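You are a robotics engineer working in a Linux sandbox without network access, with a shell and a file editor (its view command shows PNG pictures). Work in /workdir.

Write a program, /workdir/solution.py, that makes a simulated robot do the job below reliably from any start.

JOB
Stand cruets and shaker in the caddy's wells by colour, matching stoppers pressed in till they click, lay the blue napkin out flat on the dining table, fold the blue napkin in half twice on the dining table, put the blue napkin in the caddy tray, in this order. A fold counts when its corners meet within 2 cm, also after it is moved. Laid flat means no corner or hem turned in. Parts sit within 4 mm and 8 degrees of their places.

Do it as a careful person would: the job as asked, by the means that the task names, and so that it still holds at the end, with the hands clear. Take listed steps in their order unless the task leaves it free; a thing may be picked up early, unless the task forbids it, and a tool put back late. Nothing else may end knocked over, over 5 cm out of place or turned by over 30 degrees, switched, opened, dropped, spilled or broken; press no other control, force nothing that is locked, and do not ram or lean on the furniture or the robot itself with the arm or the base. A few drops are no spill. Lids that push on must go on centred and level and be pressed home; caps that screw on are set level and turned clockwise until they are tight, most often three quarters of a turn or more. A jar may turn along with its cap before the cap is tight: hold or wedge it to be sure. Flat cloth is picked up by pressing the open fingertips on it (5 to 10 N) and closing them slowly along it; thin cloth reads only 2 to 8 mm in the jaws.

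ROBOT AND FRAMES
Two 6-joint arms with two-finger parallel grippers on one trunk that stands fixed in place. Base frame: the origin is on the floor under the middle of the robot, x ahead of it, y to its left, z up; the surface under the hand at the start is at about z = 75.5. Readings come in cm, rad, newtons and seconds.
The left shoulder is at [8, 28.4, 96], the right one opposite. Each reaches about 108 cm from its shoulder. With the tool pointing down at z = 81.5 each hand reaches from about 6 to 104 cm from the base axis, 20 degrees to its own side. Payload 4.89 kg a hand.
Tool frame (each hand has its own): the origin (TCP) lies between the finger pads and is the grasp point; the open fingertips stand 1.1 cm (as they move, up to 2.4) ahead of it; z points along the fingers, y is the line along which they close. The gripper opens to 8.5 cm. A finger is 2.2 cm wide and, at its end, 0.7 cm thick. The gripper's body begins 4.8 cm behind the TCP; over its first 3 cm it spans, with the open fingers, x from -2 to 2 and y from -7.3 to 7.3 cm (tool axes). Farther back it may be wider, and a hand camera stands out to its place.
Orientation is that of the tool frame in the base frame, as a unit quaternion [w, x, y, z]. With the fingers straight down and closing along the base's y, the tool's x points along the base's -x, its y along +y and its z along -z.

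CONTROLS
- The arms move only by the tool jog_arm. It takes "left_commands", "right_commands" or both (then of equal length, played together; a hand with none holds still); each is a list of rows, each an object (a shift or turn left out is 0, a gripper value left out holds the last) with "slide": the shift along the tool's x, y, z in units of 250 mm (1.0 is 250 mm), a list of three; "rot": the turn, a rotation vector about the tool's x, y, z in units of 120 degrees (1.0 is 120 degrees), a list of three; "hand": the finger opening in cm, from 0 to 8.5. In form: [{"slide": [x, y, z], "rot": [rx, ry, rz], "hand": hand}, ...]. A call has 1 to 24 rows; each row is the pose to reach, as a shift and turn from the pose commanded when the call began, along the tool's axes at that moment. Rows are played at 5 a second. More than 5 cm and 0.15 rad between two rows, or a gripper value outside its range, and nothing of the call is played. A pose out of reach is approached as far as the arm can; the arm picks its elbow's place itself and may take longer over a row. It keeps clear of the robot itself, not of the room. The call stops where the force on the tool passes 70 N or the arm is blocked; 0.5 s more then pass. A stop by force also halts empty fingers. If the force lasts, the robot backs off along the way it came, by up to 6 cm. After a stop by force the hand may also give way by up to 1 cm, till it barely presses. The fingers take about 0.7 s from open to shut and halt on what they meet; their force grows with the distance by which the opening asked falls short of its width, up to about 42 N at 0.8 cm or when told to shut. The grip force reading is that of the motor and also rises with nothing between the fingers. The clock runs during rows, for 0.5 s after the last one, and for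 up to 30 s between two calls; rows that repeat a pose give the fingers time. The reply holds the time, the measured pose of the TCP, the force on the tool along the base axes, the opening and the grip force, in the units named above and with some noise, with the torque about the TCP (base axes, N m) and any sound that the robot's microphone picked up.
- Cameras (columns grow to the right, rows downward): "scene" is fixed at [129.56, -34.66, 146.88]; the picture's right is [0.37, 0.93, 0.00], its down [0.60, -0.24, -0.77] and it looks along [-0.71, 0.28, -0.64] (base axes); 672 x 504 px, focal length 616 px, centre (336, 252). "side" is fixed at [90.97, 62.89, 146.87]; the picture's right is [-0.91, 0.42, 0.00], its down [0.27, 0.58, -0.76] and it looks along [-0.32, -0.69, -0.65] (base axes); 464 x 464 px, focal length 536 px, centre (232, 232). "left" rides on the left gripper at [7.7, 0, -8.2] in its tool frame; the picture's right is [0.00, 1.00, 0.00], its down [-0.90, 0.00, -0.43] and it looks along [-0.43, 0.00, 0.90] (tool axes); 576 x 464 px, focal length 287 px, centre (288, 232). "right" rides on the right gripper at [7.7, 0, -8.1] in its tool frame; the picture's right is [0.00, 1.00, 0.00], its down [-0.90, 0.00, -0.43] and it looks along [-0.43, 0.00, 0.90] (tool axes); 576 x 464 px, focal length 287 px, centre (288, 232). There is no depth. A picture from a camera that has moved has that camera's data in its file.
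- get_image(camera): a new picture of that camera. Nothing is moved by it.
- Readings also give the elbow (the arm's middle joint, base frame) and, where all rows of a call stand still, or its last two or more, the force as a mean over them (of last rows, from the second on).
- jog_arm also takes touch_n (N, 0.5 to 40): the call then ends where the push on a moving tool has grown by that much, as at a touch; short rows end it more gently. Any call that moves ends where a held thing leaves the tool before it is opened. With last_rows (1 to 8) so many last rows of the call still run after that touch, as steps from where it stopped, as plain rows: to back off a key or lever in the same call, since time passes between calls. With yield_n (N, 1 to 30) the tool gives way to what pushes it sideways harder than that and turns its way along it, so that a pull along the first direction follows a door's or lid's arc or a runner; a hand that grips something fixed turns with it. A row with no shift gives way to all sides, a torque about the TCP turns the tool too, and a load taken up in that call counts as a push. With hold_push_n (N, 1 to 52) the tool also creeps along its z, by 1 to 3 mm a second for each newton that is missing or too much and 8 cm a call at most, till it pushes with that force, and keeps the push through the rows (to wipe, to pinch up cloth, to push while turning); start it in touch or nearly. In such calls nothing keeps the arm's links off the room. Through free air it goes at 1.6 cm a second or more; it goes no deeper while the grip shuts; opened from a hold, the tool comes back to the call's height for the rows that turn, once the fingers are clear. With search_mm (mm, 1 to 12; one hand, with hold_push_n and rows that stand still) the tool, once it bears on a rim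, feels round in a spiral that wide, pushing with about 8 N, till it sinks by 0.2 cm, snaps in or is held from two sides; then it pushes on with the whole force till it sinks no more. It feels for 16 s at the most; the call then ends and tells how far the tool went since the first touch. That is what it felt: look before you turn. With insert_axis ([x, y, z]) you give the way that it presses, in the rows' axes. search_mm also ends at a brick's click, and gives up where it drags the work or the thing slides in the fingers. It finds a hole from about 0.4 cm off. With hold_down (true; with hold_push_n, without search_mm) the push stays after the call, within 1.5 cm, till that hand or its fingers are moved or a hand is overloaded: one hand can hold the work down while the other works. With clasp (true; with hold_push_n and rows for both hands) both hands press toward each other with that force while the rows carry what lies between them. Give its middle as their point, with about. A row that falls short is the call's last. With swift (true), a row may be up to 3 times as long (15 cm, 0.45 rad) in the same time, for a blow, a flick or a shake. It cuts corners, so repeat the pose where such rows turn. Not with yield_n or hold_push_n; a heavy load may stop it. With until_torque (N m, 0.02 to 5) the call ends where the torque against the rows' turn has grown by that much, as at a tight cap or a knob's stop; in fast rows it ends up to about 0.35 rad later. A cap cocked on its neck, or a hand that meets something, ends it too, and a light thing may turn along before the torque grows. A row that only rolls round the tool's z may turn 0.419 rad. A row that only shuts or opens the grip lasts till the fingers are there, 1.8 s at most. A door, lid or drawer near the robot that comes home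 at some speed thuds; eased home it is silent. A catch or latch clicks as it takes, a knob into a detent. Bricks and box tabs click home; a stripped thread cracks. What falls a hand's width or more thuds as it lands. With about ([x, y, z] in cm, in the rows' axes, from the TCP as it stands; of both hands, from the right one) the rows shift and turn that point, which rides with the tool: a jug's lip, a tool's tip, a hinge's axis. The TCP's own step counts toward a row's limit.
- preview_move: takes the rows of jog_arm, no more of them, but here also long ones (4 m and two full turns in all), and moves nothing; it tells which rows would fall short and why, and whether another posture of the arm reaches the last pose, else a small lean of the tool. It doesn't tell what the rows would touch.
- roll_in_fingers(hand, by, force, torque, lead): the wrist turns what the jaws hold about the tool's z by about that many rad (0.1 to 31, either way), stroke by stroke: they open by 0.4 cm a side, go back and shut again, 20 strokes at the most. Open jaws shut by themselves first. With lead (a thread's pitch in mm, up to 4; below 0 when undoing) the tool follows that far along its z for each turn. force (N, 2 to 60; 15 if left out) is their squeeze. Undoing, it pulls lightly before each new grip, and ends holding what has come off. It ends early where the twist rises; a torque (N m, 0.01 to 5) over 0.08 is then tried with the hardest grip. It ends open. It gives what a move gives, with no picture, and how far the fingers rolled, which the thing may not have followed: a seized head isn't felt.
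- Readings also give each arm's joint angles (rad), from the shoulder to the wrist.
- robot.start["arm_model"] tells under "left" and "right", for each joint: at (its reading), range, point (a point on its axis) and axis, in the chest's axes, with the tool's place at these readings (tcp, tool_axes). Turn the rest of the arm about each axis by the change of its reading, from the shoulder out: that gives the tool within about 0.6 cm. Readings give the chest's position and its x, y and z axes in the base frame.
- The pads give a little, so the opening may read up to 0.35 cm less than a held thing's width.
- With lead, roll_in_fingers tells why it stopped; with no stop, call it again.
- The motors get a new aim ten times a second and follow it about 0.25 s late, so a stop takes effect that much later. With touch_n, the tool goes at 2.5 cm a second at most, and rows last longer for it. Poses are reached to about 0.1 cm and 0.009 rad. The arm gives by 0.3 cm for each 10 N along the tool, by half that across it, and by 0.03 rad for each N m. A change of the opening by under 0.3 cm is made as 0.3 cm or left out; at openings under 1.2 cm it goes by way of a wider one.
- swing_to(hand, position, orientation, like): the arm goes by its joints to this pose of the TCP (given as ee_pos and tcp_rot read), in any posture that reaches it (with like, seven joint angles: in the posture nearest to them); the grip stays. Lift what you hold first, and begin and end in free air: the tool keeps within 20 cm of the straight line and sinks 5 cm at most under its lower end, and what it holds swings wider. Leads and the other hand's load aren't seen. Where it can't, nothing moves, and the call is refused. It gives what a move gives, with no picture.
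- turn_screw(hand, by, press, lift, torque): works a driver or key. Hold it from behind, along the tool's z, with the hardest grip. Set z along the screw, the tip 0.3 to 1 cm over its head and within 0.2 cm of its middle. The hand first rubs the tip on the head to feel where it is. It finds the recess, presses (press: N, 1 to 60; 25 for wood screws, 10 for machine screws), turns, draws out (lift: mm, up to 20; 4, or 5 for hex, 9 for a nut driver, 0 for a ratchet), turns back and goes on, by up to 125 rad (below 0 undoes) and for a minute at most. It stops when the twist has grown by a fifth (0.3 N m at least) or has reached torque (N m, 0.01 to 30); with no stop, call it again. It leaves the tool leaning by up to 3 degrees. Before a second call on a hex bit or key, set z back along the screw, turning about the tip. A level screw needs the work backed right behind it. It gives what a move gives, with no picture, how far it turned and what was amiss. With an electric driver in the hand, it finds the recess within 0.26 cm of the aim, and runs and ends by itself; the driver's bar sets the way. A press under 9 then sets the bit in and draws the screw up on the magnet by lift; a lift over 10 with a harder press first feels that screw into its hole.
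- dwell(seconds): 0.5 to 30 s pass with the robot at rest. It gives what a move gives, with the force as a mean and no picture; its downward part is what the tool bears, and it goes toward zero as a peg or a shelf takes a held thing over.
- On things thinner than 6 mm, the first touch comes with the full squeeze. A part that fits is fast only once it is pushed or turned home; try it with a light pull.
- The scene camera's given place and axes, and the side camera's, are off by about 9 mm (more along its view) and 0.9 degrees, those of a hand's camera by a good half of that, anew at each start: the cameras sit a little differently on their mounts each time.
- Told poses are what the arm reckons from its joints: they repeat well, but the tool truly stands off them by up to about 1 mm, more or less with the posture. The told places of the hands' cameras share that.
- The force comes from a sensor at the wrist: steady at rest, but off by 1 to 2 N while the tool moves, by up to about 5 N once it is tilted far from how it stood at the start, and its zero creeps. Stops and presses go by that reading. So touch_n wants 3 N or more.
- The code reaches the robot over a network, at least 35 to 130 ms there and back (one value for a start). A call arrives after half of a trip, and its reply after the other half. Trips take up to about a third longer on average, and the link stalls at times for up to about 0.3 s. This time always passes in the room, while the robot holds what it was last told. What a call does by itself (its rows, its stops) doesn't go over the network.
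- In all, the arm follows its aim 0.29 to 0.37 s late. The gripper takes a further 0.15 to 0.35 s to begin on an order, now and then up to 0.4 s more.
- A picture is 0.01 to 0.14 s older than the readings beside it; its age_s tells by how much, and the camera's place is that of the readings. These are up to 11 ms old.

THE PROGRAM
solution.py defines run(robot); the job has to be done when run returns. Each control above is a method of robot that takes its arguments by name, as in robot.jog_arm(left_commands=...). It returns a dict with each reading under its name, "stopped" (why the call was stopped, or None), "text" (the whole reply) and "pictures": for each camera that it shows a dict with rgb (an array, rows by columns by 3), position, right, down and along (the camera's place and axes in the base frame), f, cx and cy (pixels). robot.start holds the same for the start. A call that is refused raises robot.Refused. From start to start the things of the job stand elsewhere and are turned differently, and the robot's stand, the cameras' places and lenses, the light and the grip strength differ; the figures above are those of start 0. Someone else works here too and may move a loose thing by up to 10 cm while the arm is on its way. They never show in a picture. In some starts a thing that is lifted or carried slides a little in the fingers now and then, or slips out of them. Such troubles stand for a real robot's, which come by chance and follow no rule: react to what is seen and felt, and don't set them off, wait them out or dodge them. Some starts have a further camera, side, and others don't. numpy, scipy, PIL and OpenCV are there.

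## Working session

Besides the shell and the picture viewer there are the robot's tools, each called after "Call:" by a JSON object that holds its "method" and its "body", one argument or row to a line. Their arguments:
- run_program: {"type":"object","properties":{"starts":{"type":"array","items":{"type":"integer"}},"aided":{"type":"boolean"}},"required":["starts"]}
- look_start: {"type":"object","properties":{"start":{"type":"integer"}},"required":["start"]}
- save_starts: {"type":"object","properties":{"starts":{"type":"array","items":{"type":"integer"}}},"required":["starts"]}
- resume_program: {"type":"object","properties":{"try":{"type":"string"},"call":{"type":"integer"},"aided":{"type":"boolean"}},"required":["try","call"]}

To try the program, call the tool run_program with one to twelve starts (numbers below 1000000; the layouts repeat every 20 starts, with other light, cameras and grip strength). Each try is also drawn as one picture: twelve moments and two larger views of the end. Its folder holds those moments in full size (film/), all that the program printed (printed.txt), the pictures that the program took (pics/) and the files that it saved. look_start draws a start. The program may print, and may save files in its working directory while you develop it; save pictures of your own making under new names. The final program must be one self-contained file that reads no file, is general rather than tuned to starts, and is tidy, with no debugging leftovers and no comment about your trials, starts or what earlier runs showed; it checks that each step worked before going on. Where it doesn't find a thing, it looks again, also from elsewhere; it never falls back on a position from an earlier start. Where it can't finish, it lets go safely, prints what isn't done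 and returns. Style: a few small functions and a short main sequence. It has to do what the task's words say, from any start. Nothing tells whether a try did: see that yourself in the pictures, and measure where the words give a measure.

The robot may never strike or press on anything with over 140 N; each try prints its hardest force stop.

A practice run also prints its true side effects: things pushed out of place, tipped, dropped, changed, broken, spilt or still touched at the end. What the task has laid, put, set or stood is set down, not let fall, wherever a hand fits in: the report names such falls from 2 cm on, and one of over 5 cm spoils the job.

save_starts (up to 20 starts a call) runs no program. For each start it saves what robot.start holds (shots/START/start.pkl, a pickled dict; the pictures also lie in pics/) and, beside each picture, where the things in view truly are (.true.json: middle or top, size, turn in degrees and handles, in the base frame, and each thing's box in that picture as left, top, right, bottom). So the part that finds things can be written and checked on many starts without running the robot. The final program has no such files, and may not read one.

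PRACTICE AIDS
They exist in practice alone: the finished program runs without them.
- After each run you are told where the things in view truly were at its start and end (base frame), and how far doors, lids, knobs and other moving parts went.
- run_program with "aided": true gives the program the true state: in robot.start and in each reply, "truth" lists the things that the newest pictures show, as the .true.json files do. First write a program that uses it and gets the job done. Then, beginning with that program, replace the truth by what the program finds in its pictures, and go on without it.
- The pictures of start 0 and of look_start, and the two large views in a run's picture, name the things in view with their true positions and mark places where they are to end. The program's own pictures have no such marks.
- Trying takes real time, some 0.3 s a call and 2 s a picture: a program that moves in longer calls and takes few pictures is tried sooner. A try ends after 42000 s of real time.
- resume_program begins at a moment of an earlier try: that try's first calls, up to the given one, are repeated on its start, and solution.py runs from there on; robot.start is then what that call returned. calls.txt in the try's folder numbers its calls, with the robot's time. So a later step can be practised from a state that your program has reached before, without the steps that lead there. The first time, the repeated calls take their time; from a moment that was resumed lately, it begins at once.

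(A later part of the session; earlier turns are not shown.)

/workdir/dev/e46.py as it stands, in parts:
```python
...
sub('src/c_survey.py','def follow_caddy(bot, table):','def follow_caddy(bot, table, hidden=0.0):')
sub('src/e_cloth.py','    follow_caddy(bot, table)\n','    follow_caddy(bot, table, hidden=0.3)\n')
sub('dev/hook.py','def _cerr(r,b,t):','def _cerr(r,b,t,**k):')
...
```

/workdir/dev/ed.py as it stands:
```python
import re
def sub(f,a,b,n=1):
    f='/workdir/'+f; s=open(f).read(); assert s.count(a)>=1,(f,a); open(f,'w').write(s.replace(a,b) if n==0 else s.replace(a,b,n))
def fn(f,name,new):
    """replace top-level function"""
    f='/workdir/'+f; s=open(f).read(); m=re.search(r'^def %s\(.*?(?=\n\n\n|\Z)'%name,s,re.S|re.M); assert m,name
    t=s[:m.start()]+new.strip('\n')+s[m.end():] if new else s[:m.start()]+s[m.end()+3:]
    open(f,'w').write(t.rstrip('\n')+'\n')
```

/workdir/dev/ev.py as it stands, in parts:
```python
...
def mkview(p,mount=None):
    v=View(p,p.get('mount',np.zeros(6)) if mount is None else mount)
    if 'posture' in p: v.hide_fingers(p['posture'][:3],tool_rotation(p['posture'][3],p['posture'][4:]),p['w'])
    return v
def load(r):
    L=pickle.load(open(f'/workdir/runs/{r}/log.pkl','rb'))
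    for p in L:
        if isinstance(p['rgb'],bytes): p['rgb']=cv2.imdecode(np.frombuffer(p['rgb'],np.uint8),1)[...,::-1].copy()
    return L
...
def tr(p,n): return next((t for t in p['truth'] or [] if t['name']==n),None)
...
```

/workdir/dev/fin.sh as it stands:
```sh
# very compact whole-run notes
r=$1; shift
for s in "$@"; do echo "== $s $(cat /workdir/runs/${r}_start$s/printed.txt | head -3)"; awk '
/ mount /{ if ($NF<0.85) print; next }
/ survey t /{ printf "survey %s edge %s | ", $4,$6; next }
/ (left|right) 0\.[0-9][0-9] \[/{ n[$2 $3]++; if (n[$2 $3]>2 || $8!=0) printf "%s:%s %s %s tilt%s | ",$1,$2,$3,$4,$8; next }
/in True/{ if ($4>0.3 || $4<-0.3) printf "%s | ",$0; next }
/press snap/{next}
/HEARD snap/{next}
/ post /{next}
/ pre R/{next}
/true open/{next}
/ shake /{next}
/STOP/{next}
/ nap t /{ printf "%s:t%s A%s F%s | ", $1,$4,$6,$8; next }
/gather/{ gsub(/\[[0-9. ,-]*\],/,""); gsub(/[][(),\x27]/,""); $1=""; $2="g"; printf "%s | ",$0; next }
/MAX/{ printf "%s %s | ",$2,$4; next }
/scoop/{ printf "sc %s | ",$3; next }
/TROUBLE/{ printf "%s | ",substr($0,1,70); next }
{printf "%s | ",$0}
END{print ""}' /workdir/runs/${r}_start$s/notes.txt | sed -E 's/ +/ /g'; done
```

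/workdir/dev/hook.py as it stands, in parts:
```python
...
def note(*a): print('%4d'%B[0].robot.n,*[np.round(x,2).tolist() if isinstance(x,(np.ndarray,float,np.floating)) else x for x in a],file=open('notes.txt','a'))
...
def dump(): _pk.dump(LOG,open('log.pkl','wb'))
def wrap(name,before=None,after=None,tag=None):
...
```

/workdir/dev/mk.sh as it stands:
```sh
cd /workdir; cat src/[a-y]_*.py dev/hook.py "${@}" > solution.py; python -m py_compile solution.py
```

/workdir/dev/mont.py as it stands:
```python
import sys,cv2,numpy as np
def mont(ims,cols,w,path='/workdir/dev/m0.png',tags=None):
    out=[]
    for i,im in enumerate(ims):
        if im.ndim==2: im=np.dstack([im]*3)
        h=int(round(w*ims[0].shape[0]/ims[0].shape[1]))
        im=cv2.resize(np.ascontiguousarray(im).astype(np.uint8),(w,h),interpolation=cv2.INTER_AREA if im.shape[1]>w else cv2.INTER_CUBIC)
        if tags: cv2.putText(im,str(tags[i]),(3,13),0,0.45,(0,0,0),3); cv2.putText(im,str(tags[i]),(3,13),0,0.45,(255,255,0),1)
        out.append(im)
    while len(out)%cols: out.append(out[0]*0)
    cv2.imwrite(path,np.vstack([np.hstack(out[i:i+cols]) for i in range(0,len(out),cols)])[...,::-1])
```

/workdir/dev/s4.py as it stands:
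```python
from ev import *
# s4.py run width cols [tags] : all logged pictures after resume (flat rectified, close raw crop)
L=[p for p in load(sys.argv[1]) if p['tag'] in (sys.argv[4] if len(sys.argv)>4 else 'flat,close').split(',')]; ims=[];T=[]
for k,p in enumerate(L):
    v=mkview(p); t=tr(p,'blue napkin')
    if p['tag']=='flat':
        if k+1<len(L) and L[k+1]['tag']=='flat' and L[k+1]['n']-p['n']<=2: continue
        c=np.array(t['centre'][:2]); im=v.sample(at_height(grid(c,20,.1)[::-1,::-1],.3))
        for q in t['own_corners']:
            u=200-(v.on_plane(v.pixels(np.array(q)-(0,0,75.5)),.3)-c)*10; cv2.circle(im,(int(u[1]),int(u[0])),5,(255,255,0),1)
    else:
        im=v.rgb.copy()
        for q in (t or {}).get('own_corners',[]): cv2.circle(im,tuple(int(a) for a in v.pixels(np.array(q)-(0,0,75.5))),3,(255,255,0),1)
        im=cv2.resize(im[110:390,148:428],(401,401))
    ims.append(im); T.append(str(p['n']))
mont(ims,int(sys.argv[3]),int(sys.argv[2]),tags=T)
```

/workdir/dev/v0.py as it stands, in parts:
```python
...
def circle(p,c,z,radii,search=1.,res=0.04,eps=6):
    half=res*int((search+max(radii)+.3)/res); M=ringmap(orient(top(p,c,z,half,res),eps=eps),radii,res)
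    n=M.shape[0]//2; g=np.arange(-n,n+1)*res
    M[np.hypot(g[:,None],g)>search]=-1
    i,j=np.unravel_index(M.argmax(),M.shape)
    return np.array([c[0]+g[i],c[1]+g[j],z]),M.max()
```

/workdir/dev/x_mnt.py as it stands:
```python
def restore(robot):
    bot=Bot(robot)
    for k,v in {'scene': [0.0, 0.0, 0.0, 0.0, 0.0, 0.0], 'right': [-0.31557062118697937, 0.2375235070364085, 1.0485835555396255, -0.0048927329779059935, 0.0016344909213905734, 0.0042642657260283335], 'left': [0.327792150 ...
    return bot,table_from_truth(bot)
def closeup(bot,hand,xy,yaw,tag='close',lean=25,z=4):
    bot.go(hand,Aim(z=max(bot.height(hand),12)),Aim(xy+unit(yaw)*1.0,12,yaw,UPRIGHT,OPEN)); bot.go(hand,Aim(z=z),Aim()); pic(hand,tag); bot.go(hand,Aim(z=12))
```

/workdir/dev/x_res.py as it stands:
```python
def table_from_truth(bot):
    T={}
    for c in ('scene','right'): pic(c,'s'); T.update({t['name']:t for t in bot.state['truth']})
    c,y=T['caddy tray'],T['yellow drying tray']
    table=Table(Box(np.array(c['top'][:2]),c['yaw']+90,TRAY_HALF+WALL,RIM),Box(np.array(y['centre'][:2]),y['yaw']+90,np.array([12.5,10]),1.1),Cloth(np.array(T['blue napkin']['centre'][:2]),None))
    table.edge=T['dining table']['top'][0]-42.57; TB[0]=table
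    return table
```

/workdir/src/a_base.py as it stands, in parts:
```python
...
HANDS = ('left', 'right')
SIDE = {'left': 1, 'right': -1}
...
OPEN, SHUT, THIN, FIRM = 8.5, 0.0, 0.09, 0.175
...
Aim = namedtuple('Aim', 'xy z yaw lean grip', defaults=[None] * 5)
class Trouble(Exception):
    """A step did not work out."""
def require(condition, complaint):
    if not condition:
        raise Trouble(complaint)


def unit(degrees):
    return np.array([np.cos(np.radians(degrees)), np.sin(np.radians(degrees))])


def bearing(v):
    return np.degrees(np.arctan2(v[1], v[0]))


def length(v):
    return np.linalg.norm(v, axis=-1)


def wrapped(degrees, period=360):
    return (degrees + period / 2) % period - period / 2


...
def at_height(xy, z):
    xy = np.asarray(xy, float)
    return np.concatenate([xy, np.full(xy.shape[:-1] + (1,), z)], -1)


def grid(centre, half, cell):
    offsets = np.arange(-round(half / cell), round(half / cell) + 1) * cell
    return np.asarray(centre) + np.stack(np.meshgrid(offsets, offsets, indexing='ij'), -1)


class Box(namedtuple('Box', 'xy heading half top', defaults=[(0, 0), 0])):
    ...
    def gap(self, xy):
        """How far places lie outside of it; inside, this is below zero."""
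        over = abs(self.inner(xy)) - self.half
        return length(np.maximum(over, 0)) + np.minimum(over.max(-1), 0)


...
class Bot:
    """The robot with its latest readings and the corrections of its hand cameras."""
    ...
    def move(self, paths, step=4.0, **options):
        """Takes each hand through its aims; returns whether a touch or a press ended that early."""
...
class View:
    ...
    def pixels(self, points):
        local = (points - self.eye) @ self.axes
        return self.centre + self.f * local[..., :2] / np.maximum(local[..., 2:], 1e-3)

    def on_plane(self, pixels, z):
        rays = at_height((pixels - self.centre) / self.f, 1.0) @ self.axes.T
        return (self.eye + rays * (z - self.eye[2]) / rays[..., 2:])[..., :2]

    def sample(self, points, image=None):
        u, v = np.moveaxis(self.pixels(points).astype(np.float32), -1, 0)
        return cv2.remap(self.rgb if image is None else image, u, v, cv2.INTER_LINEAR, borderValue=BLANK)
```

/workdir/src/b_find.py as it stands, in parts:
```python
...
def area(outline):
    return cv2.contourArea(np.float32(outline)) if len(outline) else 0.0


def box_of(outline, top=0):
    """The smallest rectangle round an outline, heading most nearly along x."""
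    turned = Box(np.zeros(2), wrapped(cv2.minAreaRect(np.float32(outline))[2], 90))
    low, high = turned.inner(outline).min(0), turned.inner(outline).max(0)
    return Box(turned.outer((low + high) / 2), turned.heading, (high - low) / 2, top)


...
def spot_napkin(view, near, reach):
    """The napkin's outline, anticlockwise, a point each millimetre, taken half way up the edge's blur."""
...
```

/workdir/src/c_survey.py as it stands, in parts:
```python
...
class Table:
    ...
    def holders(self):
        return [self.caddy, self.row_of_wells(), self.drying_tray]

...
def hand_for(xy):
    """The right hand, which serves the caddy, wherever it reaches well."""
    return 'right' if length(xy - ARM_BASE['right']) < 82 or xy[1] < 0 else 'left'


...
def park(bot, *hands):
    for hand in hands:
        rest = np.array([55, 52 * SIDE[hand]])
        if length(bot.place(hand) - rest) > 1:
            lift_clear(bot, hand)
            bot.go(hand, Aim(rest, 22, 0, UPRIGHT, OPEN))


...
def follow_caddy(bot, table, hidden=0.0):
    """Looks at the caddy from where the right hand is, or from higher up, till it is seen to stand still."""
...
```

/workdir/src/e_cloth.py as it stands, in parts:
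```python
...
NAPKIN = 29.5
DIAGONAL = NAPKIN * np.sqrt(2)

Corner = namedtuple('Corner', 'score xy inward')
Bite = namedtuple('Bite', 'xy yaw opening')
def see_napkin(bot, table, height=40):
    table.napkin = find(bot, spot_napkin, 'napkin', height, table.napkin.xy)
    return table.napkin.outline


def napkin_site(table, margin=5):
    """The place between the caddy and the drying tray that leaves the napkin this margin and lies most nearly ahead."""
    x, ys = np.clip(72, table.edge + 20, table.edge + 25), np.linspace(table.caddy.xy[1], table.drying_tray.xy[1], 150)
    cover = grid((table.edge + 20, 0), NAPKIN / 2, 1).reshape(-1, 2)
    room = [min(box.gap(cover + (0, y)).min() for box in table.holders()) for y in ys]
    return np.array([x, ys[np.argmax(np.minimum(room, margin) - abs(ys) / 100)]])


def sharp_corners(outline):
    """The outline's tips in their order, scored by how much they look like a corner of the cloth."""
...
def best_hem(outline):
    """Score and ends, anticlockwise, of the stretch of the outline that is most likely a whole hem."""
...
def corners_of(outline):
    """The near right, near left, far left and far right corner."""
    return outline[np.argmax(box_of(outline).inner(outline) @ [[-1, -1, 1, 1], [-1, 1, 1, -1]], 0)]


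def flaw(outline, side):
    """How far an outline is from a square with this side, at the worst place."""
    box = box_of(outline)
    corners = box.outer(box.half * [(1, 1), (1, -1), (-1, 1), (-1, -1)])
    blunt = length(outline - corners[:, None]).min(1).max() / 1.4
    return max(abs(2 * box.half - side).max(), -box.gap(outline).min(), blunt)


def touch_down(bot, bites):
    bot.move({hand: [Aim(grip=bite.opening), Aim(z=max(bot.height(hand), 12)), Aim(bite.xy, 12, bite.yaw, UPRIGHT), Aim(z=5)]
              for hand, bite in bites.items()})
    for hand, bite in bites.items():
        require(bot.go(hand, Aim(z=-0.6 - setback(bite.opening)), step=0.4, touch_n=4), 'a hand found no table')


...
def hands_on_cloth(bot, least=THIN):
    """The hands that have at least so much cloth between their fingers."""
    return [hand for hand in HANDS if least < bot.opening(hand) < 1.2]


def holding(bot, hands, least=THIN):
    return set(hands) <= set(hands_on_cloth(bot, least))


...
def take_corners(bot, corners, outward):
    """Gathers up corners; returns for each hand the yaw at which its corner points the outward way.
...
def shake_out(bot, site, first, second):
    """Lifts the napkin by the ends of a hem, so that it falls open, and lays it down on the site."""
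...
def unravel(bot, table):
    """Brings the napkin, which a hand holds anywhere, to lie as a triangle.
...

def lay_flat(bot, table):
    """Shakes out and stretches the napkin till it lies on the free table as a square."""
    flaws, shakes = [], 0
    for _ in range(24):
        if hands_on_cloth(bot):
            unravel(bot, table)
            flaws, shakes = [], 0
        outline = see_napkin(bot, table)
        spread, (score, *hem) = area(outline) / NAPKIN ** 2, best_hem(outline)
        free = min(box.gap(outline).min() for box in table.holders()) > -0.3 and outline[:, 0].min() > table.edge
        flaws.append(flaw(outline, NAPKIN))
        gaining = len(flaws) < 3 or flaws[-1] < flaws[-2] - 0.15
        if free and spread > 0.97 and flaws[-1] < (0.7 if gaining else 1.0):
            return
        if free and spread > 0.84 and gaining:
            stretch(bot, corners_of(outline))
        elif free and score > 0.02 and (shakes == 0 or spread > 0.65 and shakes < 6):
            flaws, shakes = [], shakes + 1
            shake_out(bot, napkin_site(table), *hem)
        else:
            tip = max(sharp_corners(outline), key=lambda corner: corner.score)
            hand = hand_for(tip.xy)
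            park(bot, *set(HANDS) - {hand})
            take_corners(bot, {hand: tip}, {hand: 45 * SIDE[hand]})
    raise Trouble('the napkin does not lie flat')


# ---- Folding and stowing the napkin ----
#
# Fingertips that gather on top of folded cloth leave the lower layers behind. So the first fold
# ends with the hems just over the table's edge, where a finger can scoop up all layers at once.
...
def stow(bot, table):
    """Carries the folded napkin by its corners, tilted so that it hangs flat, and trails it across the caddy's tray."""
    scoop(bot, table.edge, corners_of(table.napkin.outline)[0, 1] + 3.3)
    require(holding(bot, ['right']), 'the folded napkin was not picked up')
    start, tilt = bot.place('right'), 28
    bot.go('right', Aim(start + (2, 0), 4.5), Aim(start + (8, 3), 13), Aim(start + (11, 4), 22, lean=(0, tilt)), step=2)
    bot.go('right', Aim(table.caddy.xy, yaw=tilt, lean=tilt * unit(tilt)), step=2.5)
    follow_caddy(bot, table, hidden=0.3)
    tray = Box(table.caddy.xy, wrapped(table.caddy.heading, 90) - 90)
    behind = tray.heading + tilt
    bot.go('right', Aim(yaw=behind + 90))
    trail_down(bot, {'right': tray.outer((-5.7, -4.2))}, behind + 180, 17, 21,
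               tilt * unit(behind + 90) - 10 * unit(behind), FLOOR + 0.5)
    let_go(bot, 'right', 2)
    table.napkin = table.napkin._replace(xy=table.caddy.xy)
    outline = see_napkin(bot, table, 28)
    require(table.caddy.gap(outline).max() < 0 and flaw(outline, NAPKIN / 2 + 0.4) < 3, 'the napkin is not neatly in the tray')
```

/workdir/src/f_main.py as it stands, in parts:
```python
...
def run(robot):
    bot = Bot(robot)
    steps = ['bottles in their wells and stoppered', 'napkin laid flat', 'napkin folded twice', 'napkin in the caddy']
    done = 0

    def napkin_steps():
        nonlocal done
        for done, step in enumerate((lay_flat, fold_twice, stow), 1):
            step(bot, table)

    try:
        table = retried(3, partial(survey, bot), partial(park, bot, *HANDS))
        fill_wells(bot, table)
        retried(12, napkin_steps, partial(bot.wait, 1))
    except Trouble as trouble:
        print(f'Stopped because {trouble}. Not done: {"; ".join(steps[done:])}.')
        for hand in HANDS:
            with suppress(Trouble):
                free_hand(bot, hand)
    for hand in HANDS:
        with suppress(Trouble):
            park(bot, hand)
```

```bash
cd /workdir/dev && sh fin.sh 040 0 2 7 8 9 12 13 18 | sed -E 's/survey [^|]*\|//' | cut -c1-700; sh fin.sh 041 10 13 | cut -c1-800; sh fin.sh 042 6 | cut -c1-800; sh fin.sh 043 16 | cut -c1-900
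```

```text
== 0 
22:t32 A0.33 F10.34 | g l 0.17 r 0.2 | 30 taut 22.64 | 32 TROUBLE emulated loss left | 33 UNRAVEL ['right'] | g l 0.53 | 49 taut 27.03 | g r 0.2 | 67 taut 26.74 | g l 0.2 | 85 taut 33.59 | 96:t226 A0.68 F10.85 | g l 0.2 r 0.11 | 101 TROUBLE stopped in row 3 (right hand): the held thing left the to | 102 UNRAVEL ['left'] | g r 0.2 | 118 taut 34.36 | 129:t317 A0.64 F11.86 | g l 0.0 r 0.2 | 134 TROUBLE stopped in row 3 (left hand): the held thing left the too | 135 UNRAVEL ['right'] | g l 0.2 | 152 taut 34.87 | 163:t406 A0.62 F11.9 | g l 0.2 r 0.36 | 171 taut 23.67 | 183:t461 A0.92 F2.58 | 199:t500 A0.97 F0.86 | 215:t539 A0.98 F0.56 | 215 TROUBLE time up | 
== 2 
22:t31 A0.33 F10.31 | g l 0.35 r 0.19 | 30 taut 17.56 | 32 TROUBLE emulated loss right | 33 UNRAVEL ['left'] | g r 0.19 | 49 taut 27.62 | g l 0.16 | 65 TROUBLE the napkin slipped | 66 UNRAVEL ['right'] | g l 0.16 | 82 taut 30.31 | g r 0.35 | 100 taut 30.62 | g l 0.4 | 118 taut 29.44 | g r 0.29 | 136 taut 31.17 | g l 0.4 | 154 taut 31.82 | 165:t418 A0.46 F9.86 | g l 0.0 r 0.19 | 170 TROUBLE stopped in row 3 (left hand): the held thing left the too | 171 UNRAVEL ['right'] | g l 0.4 | 188 taut 33.17 | 199:t507 A0.65 F10.39 | g l 0.19 r 0.16 | 207 taut 23.13 | 208 TROUBLE time up | 
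== 7 
22:t31 A0.33 F10.36 | g l 0.39 r 0.27 | 30 taut 17.98 | 32 TROUBLE emulated loss left | 33 UNRAVEL ['right'] | g l 0.21 | 49 taut 33.6 | 60:t133 A0.59 F12.51 | g l 0.21 r 0.15 | 65 TROUBLE stopped in row 3 (right hand): the held thing left the to | 66 UNRAVEL ['left'] | g r 0.45 | 83 taut 32.88 | 94:t226 A0.66 F11.56 | g l 0.0 r 0.24 | 99 TROUBLE stopped in row 3 (left hand): the held thing left the too | 100 UNRAVEL ['right'] | g l 0.21 | 117 taut 33.67 | 128:t316 A0.62 F11.67 | g l 0.24 r 0.15 | 136 taut 22.11 | 148:t366 A0.91 F1.49 | 164:t404 A0.96 F1.11 | 175:t430 A0.98 F0.47 | g l 0.27 r 0.24 | sc 0.27 | 200:t505 A0.25 F0.54 | true 1.5 | pre 1.5 | sc 0.33 | 217:t544 A0.27 F1.67 | true 2
== 8 
22:t33 A0.33 F10.33 | g l 0.09 r 0.25 | g l 0.25 | 33 taut 19.08 | 35 TROUBLE emulated loss left | 36 UNRAVEL ['right'] | g l 0.19 | 52 taut 33.63 | 59 TROUBLE stopped in row 8 (right hand): the force on the tool pass | 89:t222 A0.28 F14.82 | 89 true R [21.57, -8.3, 0.1, 24.47, -4.9, 31.8] L [20.67, -2.7, 7.2, 24.27, -1.6, 10.8] | g r 0.47 | 92 UNRAVEL ['right'] | g l 0.31 | 107 taut 12.38 | g r 0.37 | 125 taut 28.15 | g l 0.28 | 143 taut 34.27 | 154:t411 A0.39 F12.02 | g l 0.12 r 0.28 | 159 TROUBLE stopped in row 4 (left hand): the held thing left the too | 160 UNRAVEL ['right'] | g l 0.28 | 176 taut 18.91 | g r 0.28 | 194 taut 32.76 | 195 TROUBLE time up | 
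== 9 
22:t31 A0.33 F10.35 | g l 0.07 r 0.2 | g l 0.44 | 33 taut 19.67 | 35 TROUBLE emulated loss left | 36 UNRAVEL ['right'] | g l 0.48 | 52 taut 26.91 | g r 0.17 | 70 taut 23.05 | g l 0.2 | 88 taut 30.11 | g r 0.75 | 106 taut 33.83 | 117:t283 A0.68 F11.05 | g l 0.0 r 0.2 | 122 TROUBLE stopped in row 3 (left hand): the held thing left the too | 123 UNRAVEL ['right'] | g l 0.51 | 140 taut 28.4 | g r 0.2 | 158 taut 28.71 | g l 0.24 | 176 taut 33.74 | 187:t471 A0.6 F12.57 | g l 0.2 r 0.41 | 192 TROUBLE stopped in row 4 (right hand): the held thing left the to | 193 UNRAVEL ['left'] | g r 0.41 | 209 taut 31.2 | 210 TROUBLE time up | 
== 12 
22:t33 A0.32 F10.3 | g l 0.16 r 0.21 | 28 TROUBLE the napkin slipped | 29 UNRAVEL ['right'] | g l 0.29 | 45 taut 32.42 | 47 TROUBLE emulated loss left | 48 UNRAVEL ['right'] | g l 0.21 | 64 taut 33.56 | 75:t179 A0.65 F11.51 | g l 0.39 r 0.0 | 80 TROUBLE stopped in row 3 (right hand): the held thing left the to | 81 UNRAVEL ['left'] | g r 1.09 | 98 taut 32.51 | 114:t284 A0.28 F13.94 | 114 true R [17.47, 19.1, 0.2, 34.07, 26.6, 0.7] L [24.67, 32.1, 5.2, 28.37, 37.0, 3.8] | g l 1.04 | 117 UNRAVEL ['left'] | g r 0.83 | 133 taut 23.97 | g l 0.36 | 151 taut 19.6 | g r 0.31 | 169 taut 24.64 | g l 0.44 | 187 taut 24.86 | g r 0.29 | 205 taut 25.77 | 206 TROUBLE time up | 
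== 13 
22:t32 A0.33 F10.31 | g l 0.0 r 0.31 | g l 0.37 | 33 taut 19.11 | 35 TROUBLE emulated loss right | 36 UNRAVEL ['left'] | g r 0.78 | 53 taut 26.73 | g l 0.28 | 71 taut 31.24 | g r 0.19 | 89 taut 34.11 | 100:t248 A0.44 F13.55 | g l 0.25 r 0.37 | 108 taut 19.7 | 120:t301 A0.45 F9.66 | g r 0.25 | 123 UNRAVEL ['right'] | g l 0.31 | 139 taut 15.17 | g r 0.19 | 157 taut 23.95 | g l 0.81 | 175 taut 20.08 | g r 0.25 | 193 taut 18.42 | g l 0.25 | 211 taut 18.25 | 212 TROUBLE time up | 
== 18 
22:t31 A0.33 F10.33 | g l 0.48 r 0.2 | 30 taut 22.86 | 32 TROUBLE emulated loss left | 33 UNRAVEL ['right'] | g l 0.16 | 49 taut 33.38 | 60:t132 A0.5 F9.0 | g l 0.2 r 0.0 | g r 0.2 | 71 taut 21.79 | 83:t190 A0.93 F1.31 | 99:t227 A0.96 F0.91 | 115:t264 A0.98 F1.51 | g l 0.2 r 0.0 | 120 TROUBLE stopped in row 3 (right hand): the held thing left the to | 121 UNRAVEL ['left'] | g r 0.2 | 138 taut 34.75 | 149:t352 A0.63 F12.29 | g l 0.0 r 0.2 | g l 0.36 | 160 taut 22.96 | 172:t416 A0.95 F1.25 | 188:t453 A0.98 F0.68 | g l 0.2 r 0.32 | sc 0.2 | 213:t527 A0.25 F0.58 | true 1.3 | pre 1.3 | sc 0.28 | 230:t566 A0.26 F1.48 | true 2.5 | 
== 10 
 17 VAR [3.8, 1] | 22:t32 A0.33 F10.32 | g r 0.29 l 0.52 | 27 TROUBLE stopped in row 4 (left hand): the held thing left the too | 
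== 13 
 17 VAR [3.8, 0] | 22:t32 A0.33 F10.26 | g r 0.25 l 0.78 | 30 taut 16.32 | 42:t86 A0.7 F4.25 | 42 VAR [3.8, 1] | 46:t92 A0.7 F4.34 | g l 0.25 r 0.09 | g r 0.25 | 57 taut 16.54 | 69:t158 A0.73 F5.91 | 69 VAR [3.3, 1] | 73:t165 A0.73 F5.9 | g l 0.43 r 0.19 | 79 TROUBLE the napkin slipped | 
== 6 
 17 VAR HH | 22:t32 A0.33 F10.25 | g r 0.29 l 0.25 | 30 taut 19.42 | 42:t81 A0.82 F3.44 | 42 VAR PP | 46:t87 A0.82 F3.39 | g l 0.25 r 0.25 | 54 taut 26.96 | 66:t142 A0.86 F3.25 | 76 VAR HH | 82:t184 A0.86 F2.8 | g r 0.29 l 0.29 | 88 TROUBLE the napkin slipped | 
== 16 
 0 VAR [21, 1.3, 10] | survey 171.6 edge 42.44 | 90:t181 A0.33 F10.27 | g r 0.24 l 0.24 | 98 taut 20.96 | 110:t239 A0.81 F4.53 | g l 0.33 r 0.29 | 118 taut 19.71 | 130:t294 A0.81 F4.04 | g l 0.33 r 0.29 | 138 taut 20.12 | 150:t349 A0.83 F3.92 | g r 0.24 l 0.29 | 158 taut 22.33 | 170:t405 A0.97 F2.87 | 181:t431 A0.91 F2.21 | 197:t474 A0.96 F2.35 | g r 0.0 | g r 0.33 | 203 UNRAVEL ['right'] | g l 0.04 | g l 0.33 | 222 taut 34.24 | 233:t597 A0.47 F11.35 | g l 0.24 r 0.15 | g r 0.68 | 244 taut 20.4 | 256:t662 A0.49 F11.38 | 256 TROUBLE time up | 
```

```bash
cd /workdir/dev && cat mounts.py && cat > e47.py <<'E'
from ed import *
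fn('src/e_cloth.py','stretch','''
def draw_apart(bot, tips, pulls, turn, push):
    """Presses the shut fingertips on the cloth and moves each hand away from the other by its pulls in turn."""
    way = bearing(tips['left'] - tips['right'])
    touch_down(bot, {hand: Bite(tip, wrapped(way + turn, 180), SHUT) for hand, tip in tips.items()})
    bot.move({hand: [Aim(), *(Aim(tip + SIDE[hand] * pull * unit(way)) for pull in pulls[hand]), Aim()]
              for hand, tip in tips.items()}, step=0.4, hold_push_n=push)
    bot.move({hand: [Aim(z=6)] for hand in HANDS}, step=2)


def stretch(bot, corners):
    """Draws opposite corners apart till the diagonals have their length."""
    for left, right in sorted((corners[[1, 3]], corners[[2, 0]]), key=lambda pair: length(pair[0] - pair[1])):
        inset, slack = 1.3 * unit(bearing(left - right)), DIAGONAL - length(left - right)
        if slack > 0.4:
            draw_apart(bot, {'left': left - inset, 'right': right + inset}, dict.fromkeys(HANDS, [slack / 2]), 0, 4)


def tug(bot, outline, count):
    """Pins a tip where the outline is dented most and draws the cloth away from there, to undo a pleat."""
    box = box_of(outline)
    dent = outline[np.argmin(box.gap(outline))]
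    tips = [tip.xy for tip in sharp_corners(outline) if length(tip.xy - dent) < 6]
    tips.sort(key=lambda tip: wrapped(bearing(tip - box.xy) - bearing(dent - box.xy)))
    tip = tips[1] if len(tips) == 3 else dent
    inward = unit(bearing(box.xy - tip))
    pinning, drawing = HANDS if inward[1] < 0 else HANDS[::-1]
    draw_apart(bot, {pinning: tip + (0.3, 0, 0.8)[count % 3] * inward, drawing: tip + 24 * inward},
               {pinning: (0, 0), drawing: (4, 2)}, 90, 10)
''')
fn('src/e_cloth.py','lay_flat','''
def lay_flat(bot, table):
    """Shakes out and stretches the napkin till it lies on the free table as a square."""
    flaws, shakes, tugs = [], 0, 0
    while bot.state['t'] < PATIENCE:
        if hands_on_cloth(bot):
            unravel(bot, table)
            flaws, shakes = [], 0
        outline = see_napkin(bot, table)
        spread, (score, *hem) = area(outline) / NAPKIN ** 2, best_hem(outline)
        free = min(box.gap(outline).min() for box in table.holders()) > -0.3 and outline[:, 0].min() > table.edge
        flaws.append(flaw(outline, NAPKIN))
        gaining = len(flaws) < 3 or flaws[-1] < flaws[-2] - 0.15
        if free and spread > 0.97 and flaws[-1] < (0.7 if gaining else 1.0):
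            return
        if free and spread > 0.84 and gaining:
            stretch(bot, corners_of(outline))
        elif free and spread > 0.88 and tugs < 3 * max(shakes, 1):
            tug(bot, outline, tugs)
            flaws, tugs = [np.inf], tugs + 1
        elif free and score > 0.02 and (shakes == 0 or spread > 0.65 and shakes < 6):
            flaws, shakes = [], shakes + 1
            shake_out(bot, napkin_site(table), *hem)
        else:
            tip = max(sharp_corners(outline), key=lambda corner: corner.score)
            hand = hand_for(tip.xy)
            park(bot, *set(HANDS) - {hand})
            take_corners(bot, {hand: tip}, {hand: 45 * SIDE[hand]})
    raise Trouble('the napkin does not lie flat')
''')
sub('src/e_cloth.py',"DIAGONAL = NAPKIN * np.sqrt(2)\n","DIAGONAL = NAPKIN * np.sqrt(2)\nPATIENCE = 2400\n")
sub('src/e_cloth.py',"""    follow_caddy(bot, table, hidden=0.3)
""","""    with suppress(Trouble):
        follow_caddy(bot, table, hidden=0.3)
    require(holding(bot, ['right']), 'the folded napkin slipped')
""")
E
python e47.py
cat > mounts2.py <<'E'
from ev import *
M={}
for r in sys.argv[1:]:
    L=load(r); m={p['cam']:p['mount'].round(6).tolist() for p in L}; t=tr(next(p for p in L if tr(p,'yellow drying tray')),'yellow drying tray')
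    M[tuple(t['centre'][:2])]=m
open('x_mnt.py','w').write(f'''def restore(robot):
    bot=Bot(robot); table=table_from_truth(bot); M={M}
    for k,v in M[min(M,key=lambda c:length(table.drying_tray.xy-c))].items(): bot.mount[k]=np.array(v)
    return bot,table
''')
print(list(M))
E
python mounts2.py 049_start36 049_start37
cat > x_w.py <<'E'
wrap('tug',before=lambda b,o,c:note('   TUG',c))
wrap('draw_apart',before=lambda b,t,p,turn,push:turn and note('   at',t['left'],t['right']))
def run(robot):
    global PATIENCE
    bot,table=restore(robot); PATIENCE=bot.state['t']+330
    try: lay_flat(bot,table); note('FLAT')
    except Trouble: pass
    finally: dump()
E
sh mk.sh dev/x_res.py dev/x_mnt.py dev/x_w.py
```

```text
# mounts.py RUN_start -> x_mnt.py
import pickle,sys
L=pickle.load(open(f'/workdir/runs/{sys.argv[1]}/log.pkl','rb')); M={p['cam']:p['mount'].tolist() for p in L}
open('/workdir/dev/x_mnt.py','w').write(f'''def restore(robot):
    bot=Bot(robot)
    for k,v in {M!r}.items(): bot.mount[k]=np.array(v)
    return bot,table_from_truth(bot)
def closeup(bot,hand,xy,yaw,tag='close',lean=25,z=4):
    bot.go(hand,Aim(z=max(bot.height(hand),12)),Aim(xy+unit(yaw)*1.0,12,yaw,UPRIGHT,OPEN)); bot.go(hand,Aim(z=z),Aim()); pic(hand,tag); bot.go(hand,Aim(z=12))
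''')
[(64.0, 21.1), (65.4, 27.1)]
```

Call:
{"method": "resume_program", "body": {
  "try": "049_start37",
  "call": 346,
  "aided": true
}}

```text
start 37: the program ran to its end; ended at 1136 s after 129 calls; force stops 0; side effects: none; picture: runs/056_start37/film.png
truly, at the start (base frame, cm): table caddy middle [66.7, -36.8, 77.0], turned -91.0 degrees; soy cruet middle [65.8, 22.6, 80.0], turned -92.0 degrees; vinegar cruet middle [73.6, 31.4, 80.0], turned -92.0 degrees; chili cruet middle [73.3, 22.4, 80.0], turned -92.0 degrees; sesame shaker middle [66.1, 31.6, 79.2], turned -92.0 degrees; black stopper middle [58.6, 32.9, 77.0], turned -92.0 degrees; white stopper middle [58.3, 21.9, 77.0], turned -92.0 degrees; red stopper middle [58.4, 27.4, 77.0], turned -92.0 degrees; blue napkin middle [66.5, -2.8, 77.4], its own corners [[57.6, -9.1, 75.7], [60.0, -0.1, 75.6], [64.3, 11.4, 77.3], [77.2, -8.6, 75.6]], 33% lying open; dining table top [85.0, -5.0, 75.5], turned 90.0 degrees; caddy tray top [63.6, -36.8, 76.1], turned -91.0 degrees; yellow drying tray middle [65.4, 27.1, 76.0], turned -92.0 degrees
truly, at the end (base frame, cm): table caddy middle [66.7, -36.8, 77.0], turned -91.0 degrees; soy cruet middle [77.0, -29.1, 80.1], turned -92.0 degrees; vinegar cruet middle [77.0, -34.4, 80.1], turned -92.0 degrees; chili cruet middle [76.9, -39.6, 80.1], turned -93.0 degrees; sesame shaker middle [76.7, -44.8, 79.3], turned -94.0 degrees; black stopper middle [77.0, -29.1, 84.3], turned -93.0 degrees; white stopper middle [77.0, -34.4, 84.3], turned -93.0 degrees; red stopper middle [76.9, -39.6, 84.3], turned -93.0 degrees; blue napkin middle [72.4, -8.5, 75.6], its own corners [[58.8, -22.9, 75.6], [57.5, 6.5, 75.8], [86.6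, 5.1, 76.1], [85.5, -22.6, 75.6]], 92% lying open; dining table top [85.0, -5.0, 75.5], turned 90.0 degrees; caddy tray top [63.6, -36.8, 76.1], turned -91.0 degrees; yellow drying tray middle [65.4, 27.1, 76.0], turned -92.0 degrees
```

Call:
{"method": "resume_program", "body": {
  "try": "049_start36",
  "call": 333,
  "aided": true
}}

```text
start 36: the program ran to its end; ended at 818 s after 32 calls; force stops 0; side effects: none; picture: runs/057_start36/film.png
truly, at the start (base frame, cm): table caddy middle [64.7, -42.5, 77.0], turned -85.0 degrees; soy cruet middle [65.3, 16.7, 80.0], turned -80.0 degrees; vinegar cruet middle [71.0, 26.9, 80.0], turned -80.0 degrees; chili cruet middle [72.7, 18.1, 80.0], turned -80.0 degrees; sesame shaker middle [63.7, 25.6, 79.2], turned -80.0 degrees; black stopper middle [56.1, 25.2, 77.0], turned -80.0 degrees; white stopper middle [58.1, 14.4, 77.0], turned -80.0 degrees; red stopper middle [57.1, 19.8, 77.0], turned -80.0 degrees; blue napkin middle [66.5, -7.9, 77.4], its own corners [[57.6, -14.1, 75.7], [60.0, -5.1, 75.6], [64.3, 6.3, 77.3], [77.2, -13.7, 75.6]], 33% lying open; dining table top [85.0, -10.0, 75.5], turned 90.0 degrees; caddy tray top [61.7, -42.8, 76.1], turned -85.0 degrees; yellow drying tray middle [64.0, 21.1, 76.0], turned -80.0 degrees
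truly, at the end (base frame, cm): table caddy middle [64.8, -42.5, 77.0], turned -85.0 degrees; soy cruet middle [74.2, -33.7, 80.1], turned -74.0 degrees; vinegar cruet middle [74.7, -38.9, 80.1], turned -80.0 degrees; chili cruet middle [75.1, -44.2, 80.1], turned -74.0 degrees; sesame shaker middle [75.6, -49.3, 79.3], turned -78.0 degrees; black stopper middle [74.2, -33.7, 84.3], turned -75.0 degrees; white stopper middle [74.7, -38.9, 84.3], turned -75.0 degrees; red stopper middle [75.1, -44.2, 84.3], turned 14.0 degrees; blue napkin middle [66.7, -11.3, 75.6], its own corners [[53.7, -27.6, 75.6], [50.1, 1.7, 75.8], [79.6, 5.1, 76.3], [82.8, -24.1, 75.6]], 100% lying open; dining table top [85.0, -10.0, 75.5], turned 90.0 degrees; caddy tray top [61.7, -42.8, 76.1], turned -85.0 degrees; yellow drying tray middle [64.0, 21.1, 76.0], turned -80.0 degrees
```

```bash
cd /workdir/dev; grep -v "true open" ../runs/056_start37/notes.txt | cut -c1-130; grep -v "true open" ../runs/057_start36/notes.txt | cut -c1-130; python s4.py 056_start37 260 6 flat
```

```text
   6 nap t 806 area 0.9 flaw 2.02 [28.87, 30.11] [68.86, -5.3]
  22 nap t 847 area 0.93 flaw 1.73 [29.1, 30.03] [69.32, -6.0]
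  38 nap t 890 area 0.94 flaw 1.71 [29.58, 29.46] [70.19, -6.86]
  38    TUG 0
  38    at [66.09, -3.16] [83.68, -19.05]
  49 nap t 920 area 0.91 flaw 2.14 [29.17, 29.68] [70.02, -6.12]
  65 nap t 961 area 0.95 flaw 1.63 [29.51, 29.57] [70.4, -6.76]
  81 nap t 1004 area 0.92 flaw 1.69 [29.18, 29.82] [71.29, -7.56]
  81    TUG 1
  81    at [67.27, -3.77] [84.72, -20.25]
  92 nap t 1035 area 0.9 flaw 2.29 [28.96, 29.89] [71.07, -7.02]
 108 nap t 1076 area 0.95 flaw 1.63 [29.42, 29.77] [71.59, -7.85]
 124 nap t 1118 area 0.94 flaw 1.69 [29.51, 29.75] [72.51, -8.67]
 124    TUG 2
 124    at [68.83, -4.78] [84.74, -21.66]
 129 TROUBLE the napkin does not lie flat
   6 nap t 761 area 0.98 flaw 1.34 [30.08, 29.83] [66.9, -11.34]
  17 nap t 787 area 0.99 flaw 1.25 [30.12, 29.82] [66.81, -11.37]
  28 nap t 812 area 1.0 flaw 0.75 [30.19, 29.88] [66.74, -11.28]
  32 nap t 818 area 1.0 flaw 0.78 [30.19, 29.87] [66.69, -11.29]
  32 FLAT
```

View /workdir/dev/m0.png

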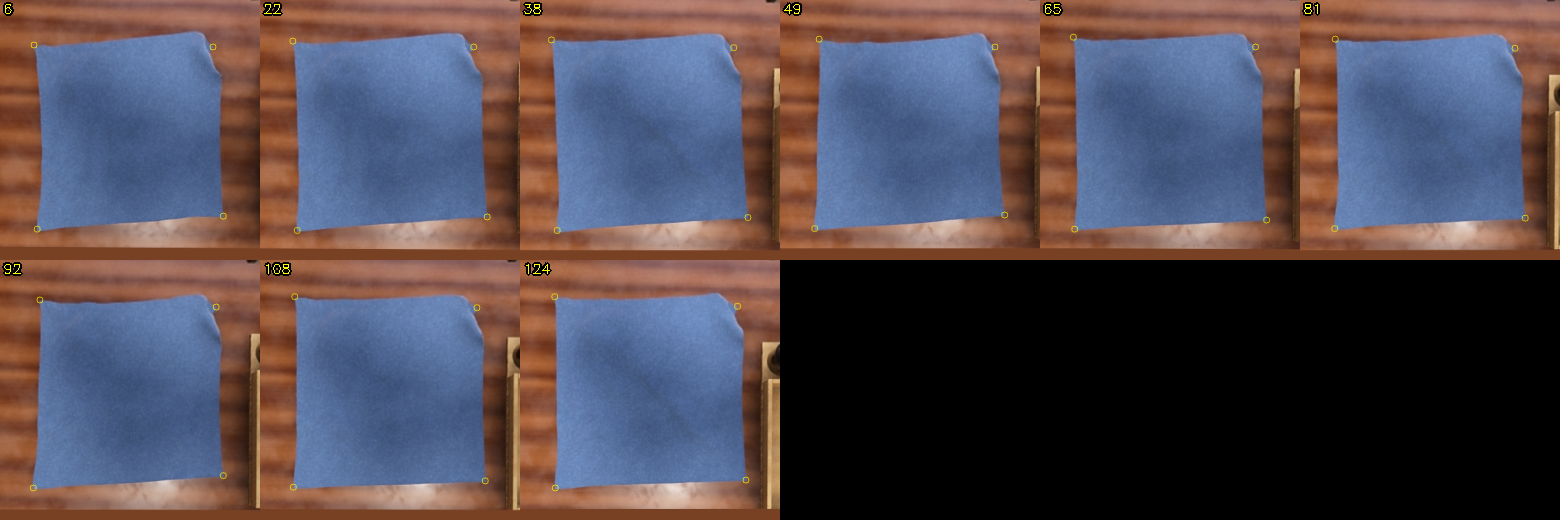

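```bash
cd /workdir/dev && cat > t16.py <<'E'
from ev import *
ims=[];T=[]
L=load('056_start37')
for n,pin in ((22,None),(38,(83.68,-19.05)),(49,None),(81,(84.72,-20.25)),(124,(84.74,-21.66))):
    p=[p for p in L if p['tag']=='flat' and p['n']<=n][-1]
    v=mkview(p); t=tr(p,'blue napkin'); K=np.array(t['own_corners'])-(0,0,75.5); c=K[3,:2]; o=spot_napkin(v,np.array(t['centre'][:2]),13).outline
    im=v.sample(at_height(grid(c,6,.03)[::-1,::-1],.3)).copy()
    def U(q): u=200-(np.asarray(q)-c)/.03; return int(u[1]),int(u[0])
    cv2.circle(im,U(v.on_plane(v.pixels(K[3]),.3)),5,(255,255,0),1)
    for k in sharp_corners(o): cv2.circle(im,U(k.xy),3,(255,0,0),-1)
    cv2.polylines(im,[np.int32([U(q) for q in o])],True,(0,255,0),1)
    if pin: cv2.circle(im,U(pin),5,(255,255,255),2)
    ims.append(im); T.append(f"{p['n']} z{K[3,2]:.1f}")
mont(ims,5,320,tags=T)
E
python t16.py; ls ../runs | grep start37; for r in 050 051 052 053; do echo $r; cut -c1-150 ../runs/${r}_*/notes.txt | head -24; done
```

```text
049_start37
050_start37
051_start37
052_start37
054_start37
055_start37
056_start37
050
   6 nap t 806 area 0.9 flaw 2.04 [28.9, 30.18] [68.84, -5.34]
   6    true open 0.91 diag 39.16 39.25
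   6 [[55.5, -20.2, 75.6], [53.5, 8.6, 75.7], [81.7, 8.9, 76.3], [81.8, -18.6, 75.6]]
  23 wipe F [-6.5, 4.6, 4.9] [1.3, -1.6, 19.2]
  42 nap t 878 area 0.31 flaw 17.93 [11.57, 32.65] [86.34, -50.03]
  42    true R [58.47, -56.9, 0.2, 52.87, -51.6, 0.1] L [39.57, -47.8, 0.9, 32.57, -42.5, 0.9]
  48 TROUBLE an arm did not get to where it was sent
051
   6 nap t 806 area 0.9 flaw 2.01 [28.89, 30.16] [68.85, -5.32]
   6    true open 0.91 diag 39.16 39.25
   6 edge [83.27, -17.27] tip [81.8, -18.6]
   9 prise F [-2.4, -0.3, 8.1] 4.49
  15 nap t 826 area 0.9 flaw 1.95 [29.13, 30.04] [69.02, -5.36]
  15    true open 0.91 diag 39.16 39.11
  15 edge [83.19, -17.05] tip [81.8, -18.5]
  18 prise F [-2.2, 0.9, 7.3] 4.49
  24 nap t 846 area 0.9 flaw 1.96 [28.98, 30.12] [68.96, -5.36]
  24    true open 0.91 diag 39.16 38.97
  24 edge [83.1, -16.98] tip [81.6, -18.5]
  27 prise F [-1.7, 0.5, 7.2] 4.44
  33 nap t 866 area 0.9 flaw 2.09 [28.9, 30.19] [68.92, -5.42]
  33    true open 0.91 diag 39.16 39.04
052
   6 nap t 806 area 0.9 flaw 2.02 [28.89, 30.16] [68.85, -5.31]
   6    true open 0.91 diag 39.16 39.25
  10 F [2.2, -1.9, 12.3] [-0.4, -0.5, 9.8]
  19 nap t 839 area 0.9 flaw 1.9 [30.11, 28.73] [67.15, -4.23]
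  19    true open 0.91 diag 38.73 41.09
  22 prise F [-1.2, 0.9, 8.1] 4.44
  28 nap t 859 area 0.9 flaw 1.84 [30.23, 28.73] [67.26, -4.19]
  28    true open 0.91 diag 38.73 40.88
  32 F [3.9, -3.5, 10.0] [-2.9, 0.5, 10.1]
  41 nap t 892 area 0.89 flaw 2.33 [30.72, 28.77] [66.31, -3.76]
  41    true open 0.9 diag 38.49 41.8
053
   6 nap t 761 area 0.98 flaw 1.34 [30.09, 29.83] [66.9, -11.34]
   6    true open 0.98 diag 41.7 41.41
   6 [80.03, -5.22] [0.99, 0.11]
  19 F [-0.1, -0.1, -0.1] [1.6, 0.0, 4.6]
  24 nap t 800 area 0.91 flaw 2.76 [29.0, 30.04] [66.26, -11.3]
  24    true open 0.91 diag 39.05 39.92
  28 F [0.0, -5.8, 7.5] [-0.3, 4.9, 8.5]
  36 nap t 829 area 0.96 flaw 1.47 [29.34, 30.0] [66.73, -11.65]
  36    true open 0.95 diag 40.54 40.89
  57 nap t 879 area 1.0 flaw 0.58 [29.9, 30.04] [66.32, -11.78]
  57    true open 1.0 diag 41.8 41.81
```

View /workdir/dev/m0.png

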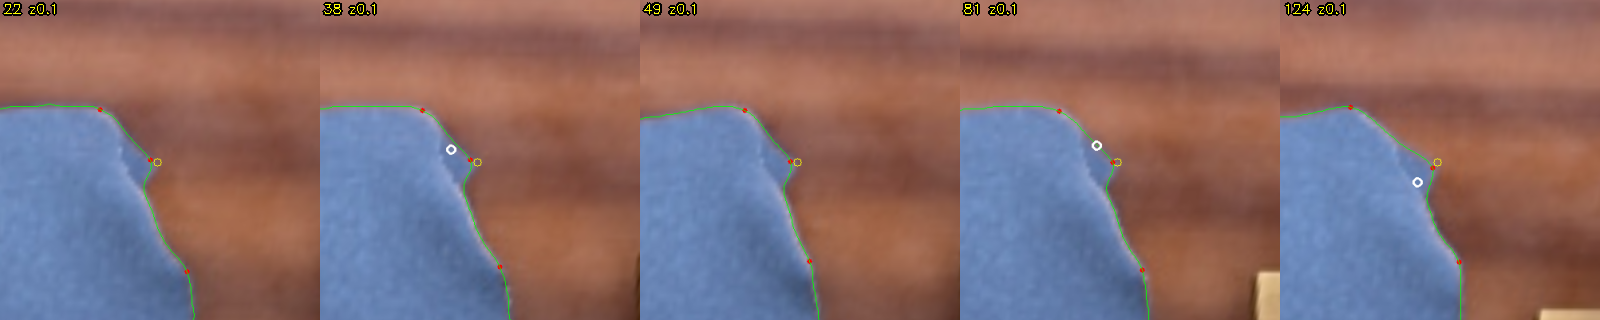

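```bash
cd /workdir/dev && cat > e48.py <<'E'
from ed import *
fn('src/e_cloth.py','tug','''
def tug(bot, outline, count):
    """Pins the outline's deepest dent, at a tip if one shows there, and draws the cloth away to undo a pleat."""
    box = box_of(outline)
    tips = [tip.xy for tip in sharp_corners(outline) if box.gap(tip.xy) < box.gap(outline).min() / 2]
    tip = min(tips or outline, key=box.gap)
    inward = unit(bearing(box.xy - tip))
    pinning, drawing = HANDS if inward[1] < 0 else HANDS[::-1]
    draw_apart(bot, {pinning: tip + (0.2, -0.1, 0.6)[count % 3] * inward, drawing: tip + 24 * inward},
               {pinning: (0, 0), drawing: (4, 2)}, 90, 10)
''')
E
python e48.py
cat > x_w.py <<'E'
wrap('tug',before=lambda b,o,c:note('   TUG',c))
wrap('draw_apart',before=lambda b,t,p,turn,push:turn and note('   at',t['left'],t['right']))
def run(robot):
    global PATIENCE
    bot,table=restore(robot); PATIENCE=bot.state['t']+400
    try:
        o=see_napkin(bot,table)
        if area(o)/NAPKIN**2>.97: tug(bot,o,0)
        lay_flat(bot,table); note('FLAT')
    except Trouble: pass
    finally: dump()
E
sh mk.sh dev/x_res.py dev/x_mnt.py dev/x_w.py
```

```text
(no output)
```

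Call:
{"method": "resume_program", "body": {
  "try": "049_start37",
  "call": 346,
  "aided": true
}}

```text
start 37: the program ran to its end; ended at 1243 s after 170 calls; force stops 0; side effects: none; picture: runs/058_start37/film.png
truly, at the start (base frame, cm): table caddy middle [66.7, -36.8, 77.0], turned -91.0 degrees; soy cruet middle [65.8, 22.6, 80.0], turned -92.0 degrees; vinegar cruet middle [73.6, 31.4, 80.0], turned -92.0 degrees; chili cruet middle [73.3, 22.4, 80.0], turned -92.0 degrees; sesame shaker middle [66.1, 31.6, 79.2], turned -92.0 degrees; black stopper middle [58.6, 32.9, 77.0], turned -92.0 degrees; white stopper middle [58.3, 21.9, 77.0], turned -92.0 degrees; red stopper middle [58.4, 27.4, 77.0], turned -92.0 degrees; blue napkin middle [66.5, -2.8, 77.4], its own corners [[57.6, -9.1, 75.7], [60.0, -0.1, 75.6], [64.3, 11.4, 77.3], [77.2, -8.6, 75.6]], 33% lying open; dining table top [85.0, -5.0, 75.5], turned 90.0 degrees; caddy tray top [63.6, -36.8, 76.1], turned -91.0 degrees; yellow drying tray middle [65.4, 27.1, 76.0], turned -92.0 degrees
truly, at the end (base frame, cm): table caddy middle [66.7, -36.8, 77.0], turned -91.0 degrees; soy cruet middle [77.0, -29.1, 80.1], turned -92.0 degrees; vinegar cruet middle [77.0, -34.4, 80.1], turned -92.0 degrees; chili cruet middle [76.9, -39.6, 80.1], turned -93.0 degrees; sesame shaker middle [76.7, -44.8, 79.3], turned -94.0 degrees; black stopper middle [77.0, -29.1, 84.3], turned -93.0 degrees; white stopper middle [77.0, -34.4, 84.3], turned -93.0 degrees; red stopper middle [76.9, -39.6, 84.3], turned -93.0 degrees; blue napkin middle [68.5, -2.8, 75.6], its own corners [[54.9, -18.4, 76.1], [53.6, 10.2, 75.7], [82.4, 12.4, 76.2], [83.4, -16.7, 76.0]], 96%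 lying open; dining table top [85.0, -5.0, 75.5], turned 90.0 degrees; caddy tray top [63.6, -36.8, 76.1], turned -91.0 degrees; yellow drying tray middle [65.4, 27.1, 76.0], turned -92.0 degrees
```

Call:
{"method": "resume_program", "body": {
  "try": "049_start36",
  "call": 333,
  "aided": true
}}

```text
start 36: the program ran to its end; ended at 816 s after 28 calls; force stops 0; side effects: none; picture: runs/059_start36/film.png
truly, at the start (base frame, cm): table caddy middle [64.7, -42.5, 77.0], turned -85.0 degrees; soy cruet middle [65.3, 16.7, 80.0], turned -80.0 degrees; vinegar cruet middle [71.0, 26.9, 80.0], turned -80.0 degrees; chili cruet middle [72.7, 18.1, 80.0], turned -80.0 degrees; sesame shaker middle [63.7, 25.6, 79.2], turned -80.0 degrees; black stopper middle [56.1, 25.2, 77.0], turned -80.0 degrees; white stopper middle [58.1, 14.4, 77.0], turned -80.0 degrees; red stopper middle [57.1, 19.8, 77.0], turned -80.0 degrees; blue napkin middle [66.5, -7.9, 77.4], its own corners [[57.6, -14.1, 75.7], [60.0, -5.1, 75.6], [64.3, 6.3, 77.3], [77.2, -13.7, 75.6]], 33% lying open; dining table top [85.0, -10.0, 75.5], turned 90.0 degrees; caddy tray top [61.7, -42.8, 76.1], turned -85.0 degrees; yellow drying tray middle [64.0, 21.1, 76.0], turned -80.0 degrees
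truly, at the end (base frame, cm): table caddy middle [64.8, -42.5, 77.0], turned -85.0 degrees; soy cruet middle [74.2, -33.7, 80.1], turned -74.0 degrees; vinegar cruet middle [74.7, -38.9, 80.1], turned -80.0 degrees; chili cruet middle [75.1, -44.2, 80.1], turned -74.0 degrees; sesame shaker middle [75.6, -49.3, 79.3], turned -78.0 degrees; black stopper middle [74.2, -33.7, 84.3], turned -75.0 degrees; white stopper middle [74.7, -38.9, 84.3], turned -75.0 degrees; red stopper middle [75.1, -44.2, 84.3], turned 14.0 degrees; blue napkin middle [65.7, -11.5, 75.6], its own corners [[52.6, -28.1, 75.6], [49.2, 1.4, 75.8], [78.5, 5.0, 76.3], [81.9, -24.1, 75.6]], 100% lying open; dining table top [85.0, -10.0, 75.5], turned 90.0 degrees; caddy tray top [61.7, -42.8, 76.1], turned -85.0 degrees; yellow drying tray middle [64.0, 21.1, 76.0], turned -80.0 degrees
```

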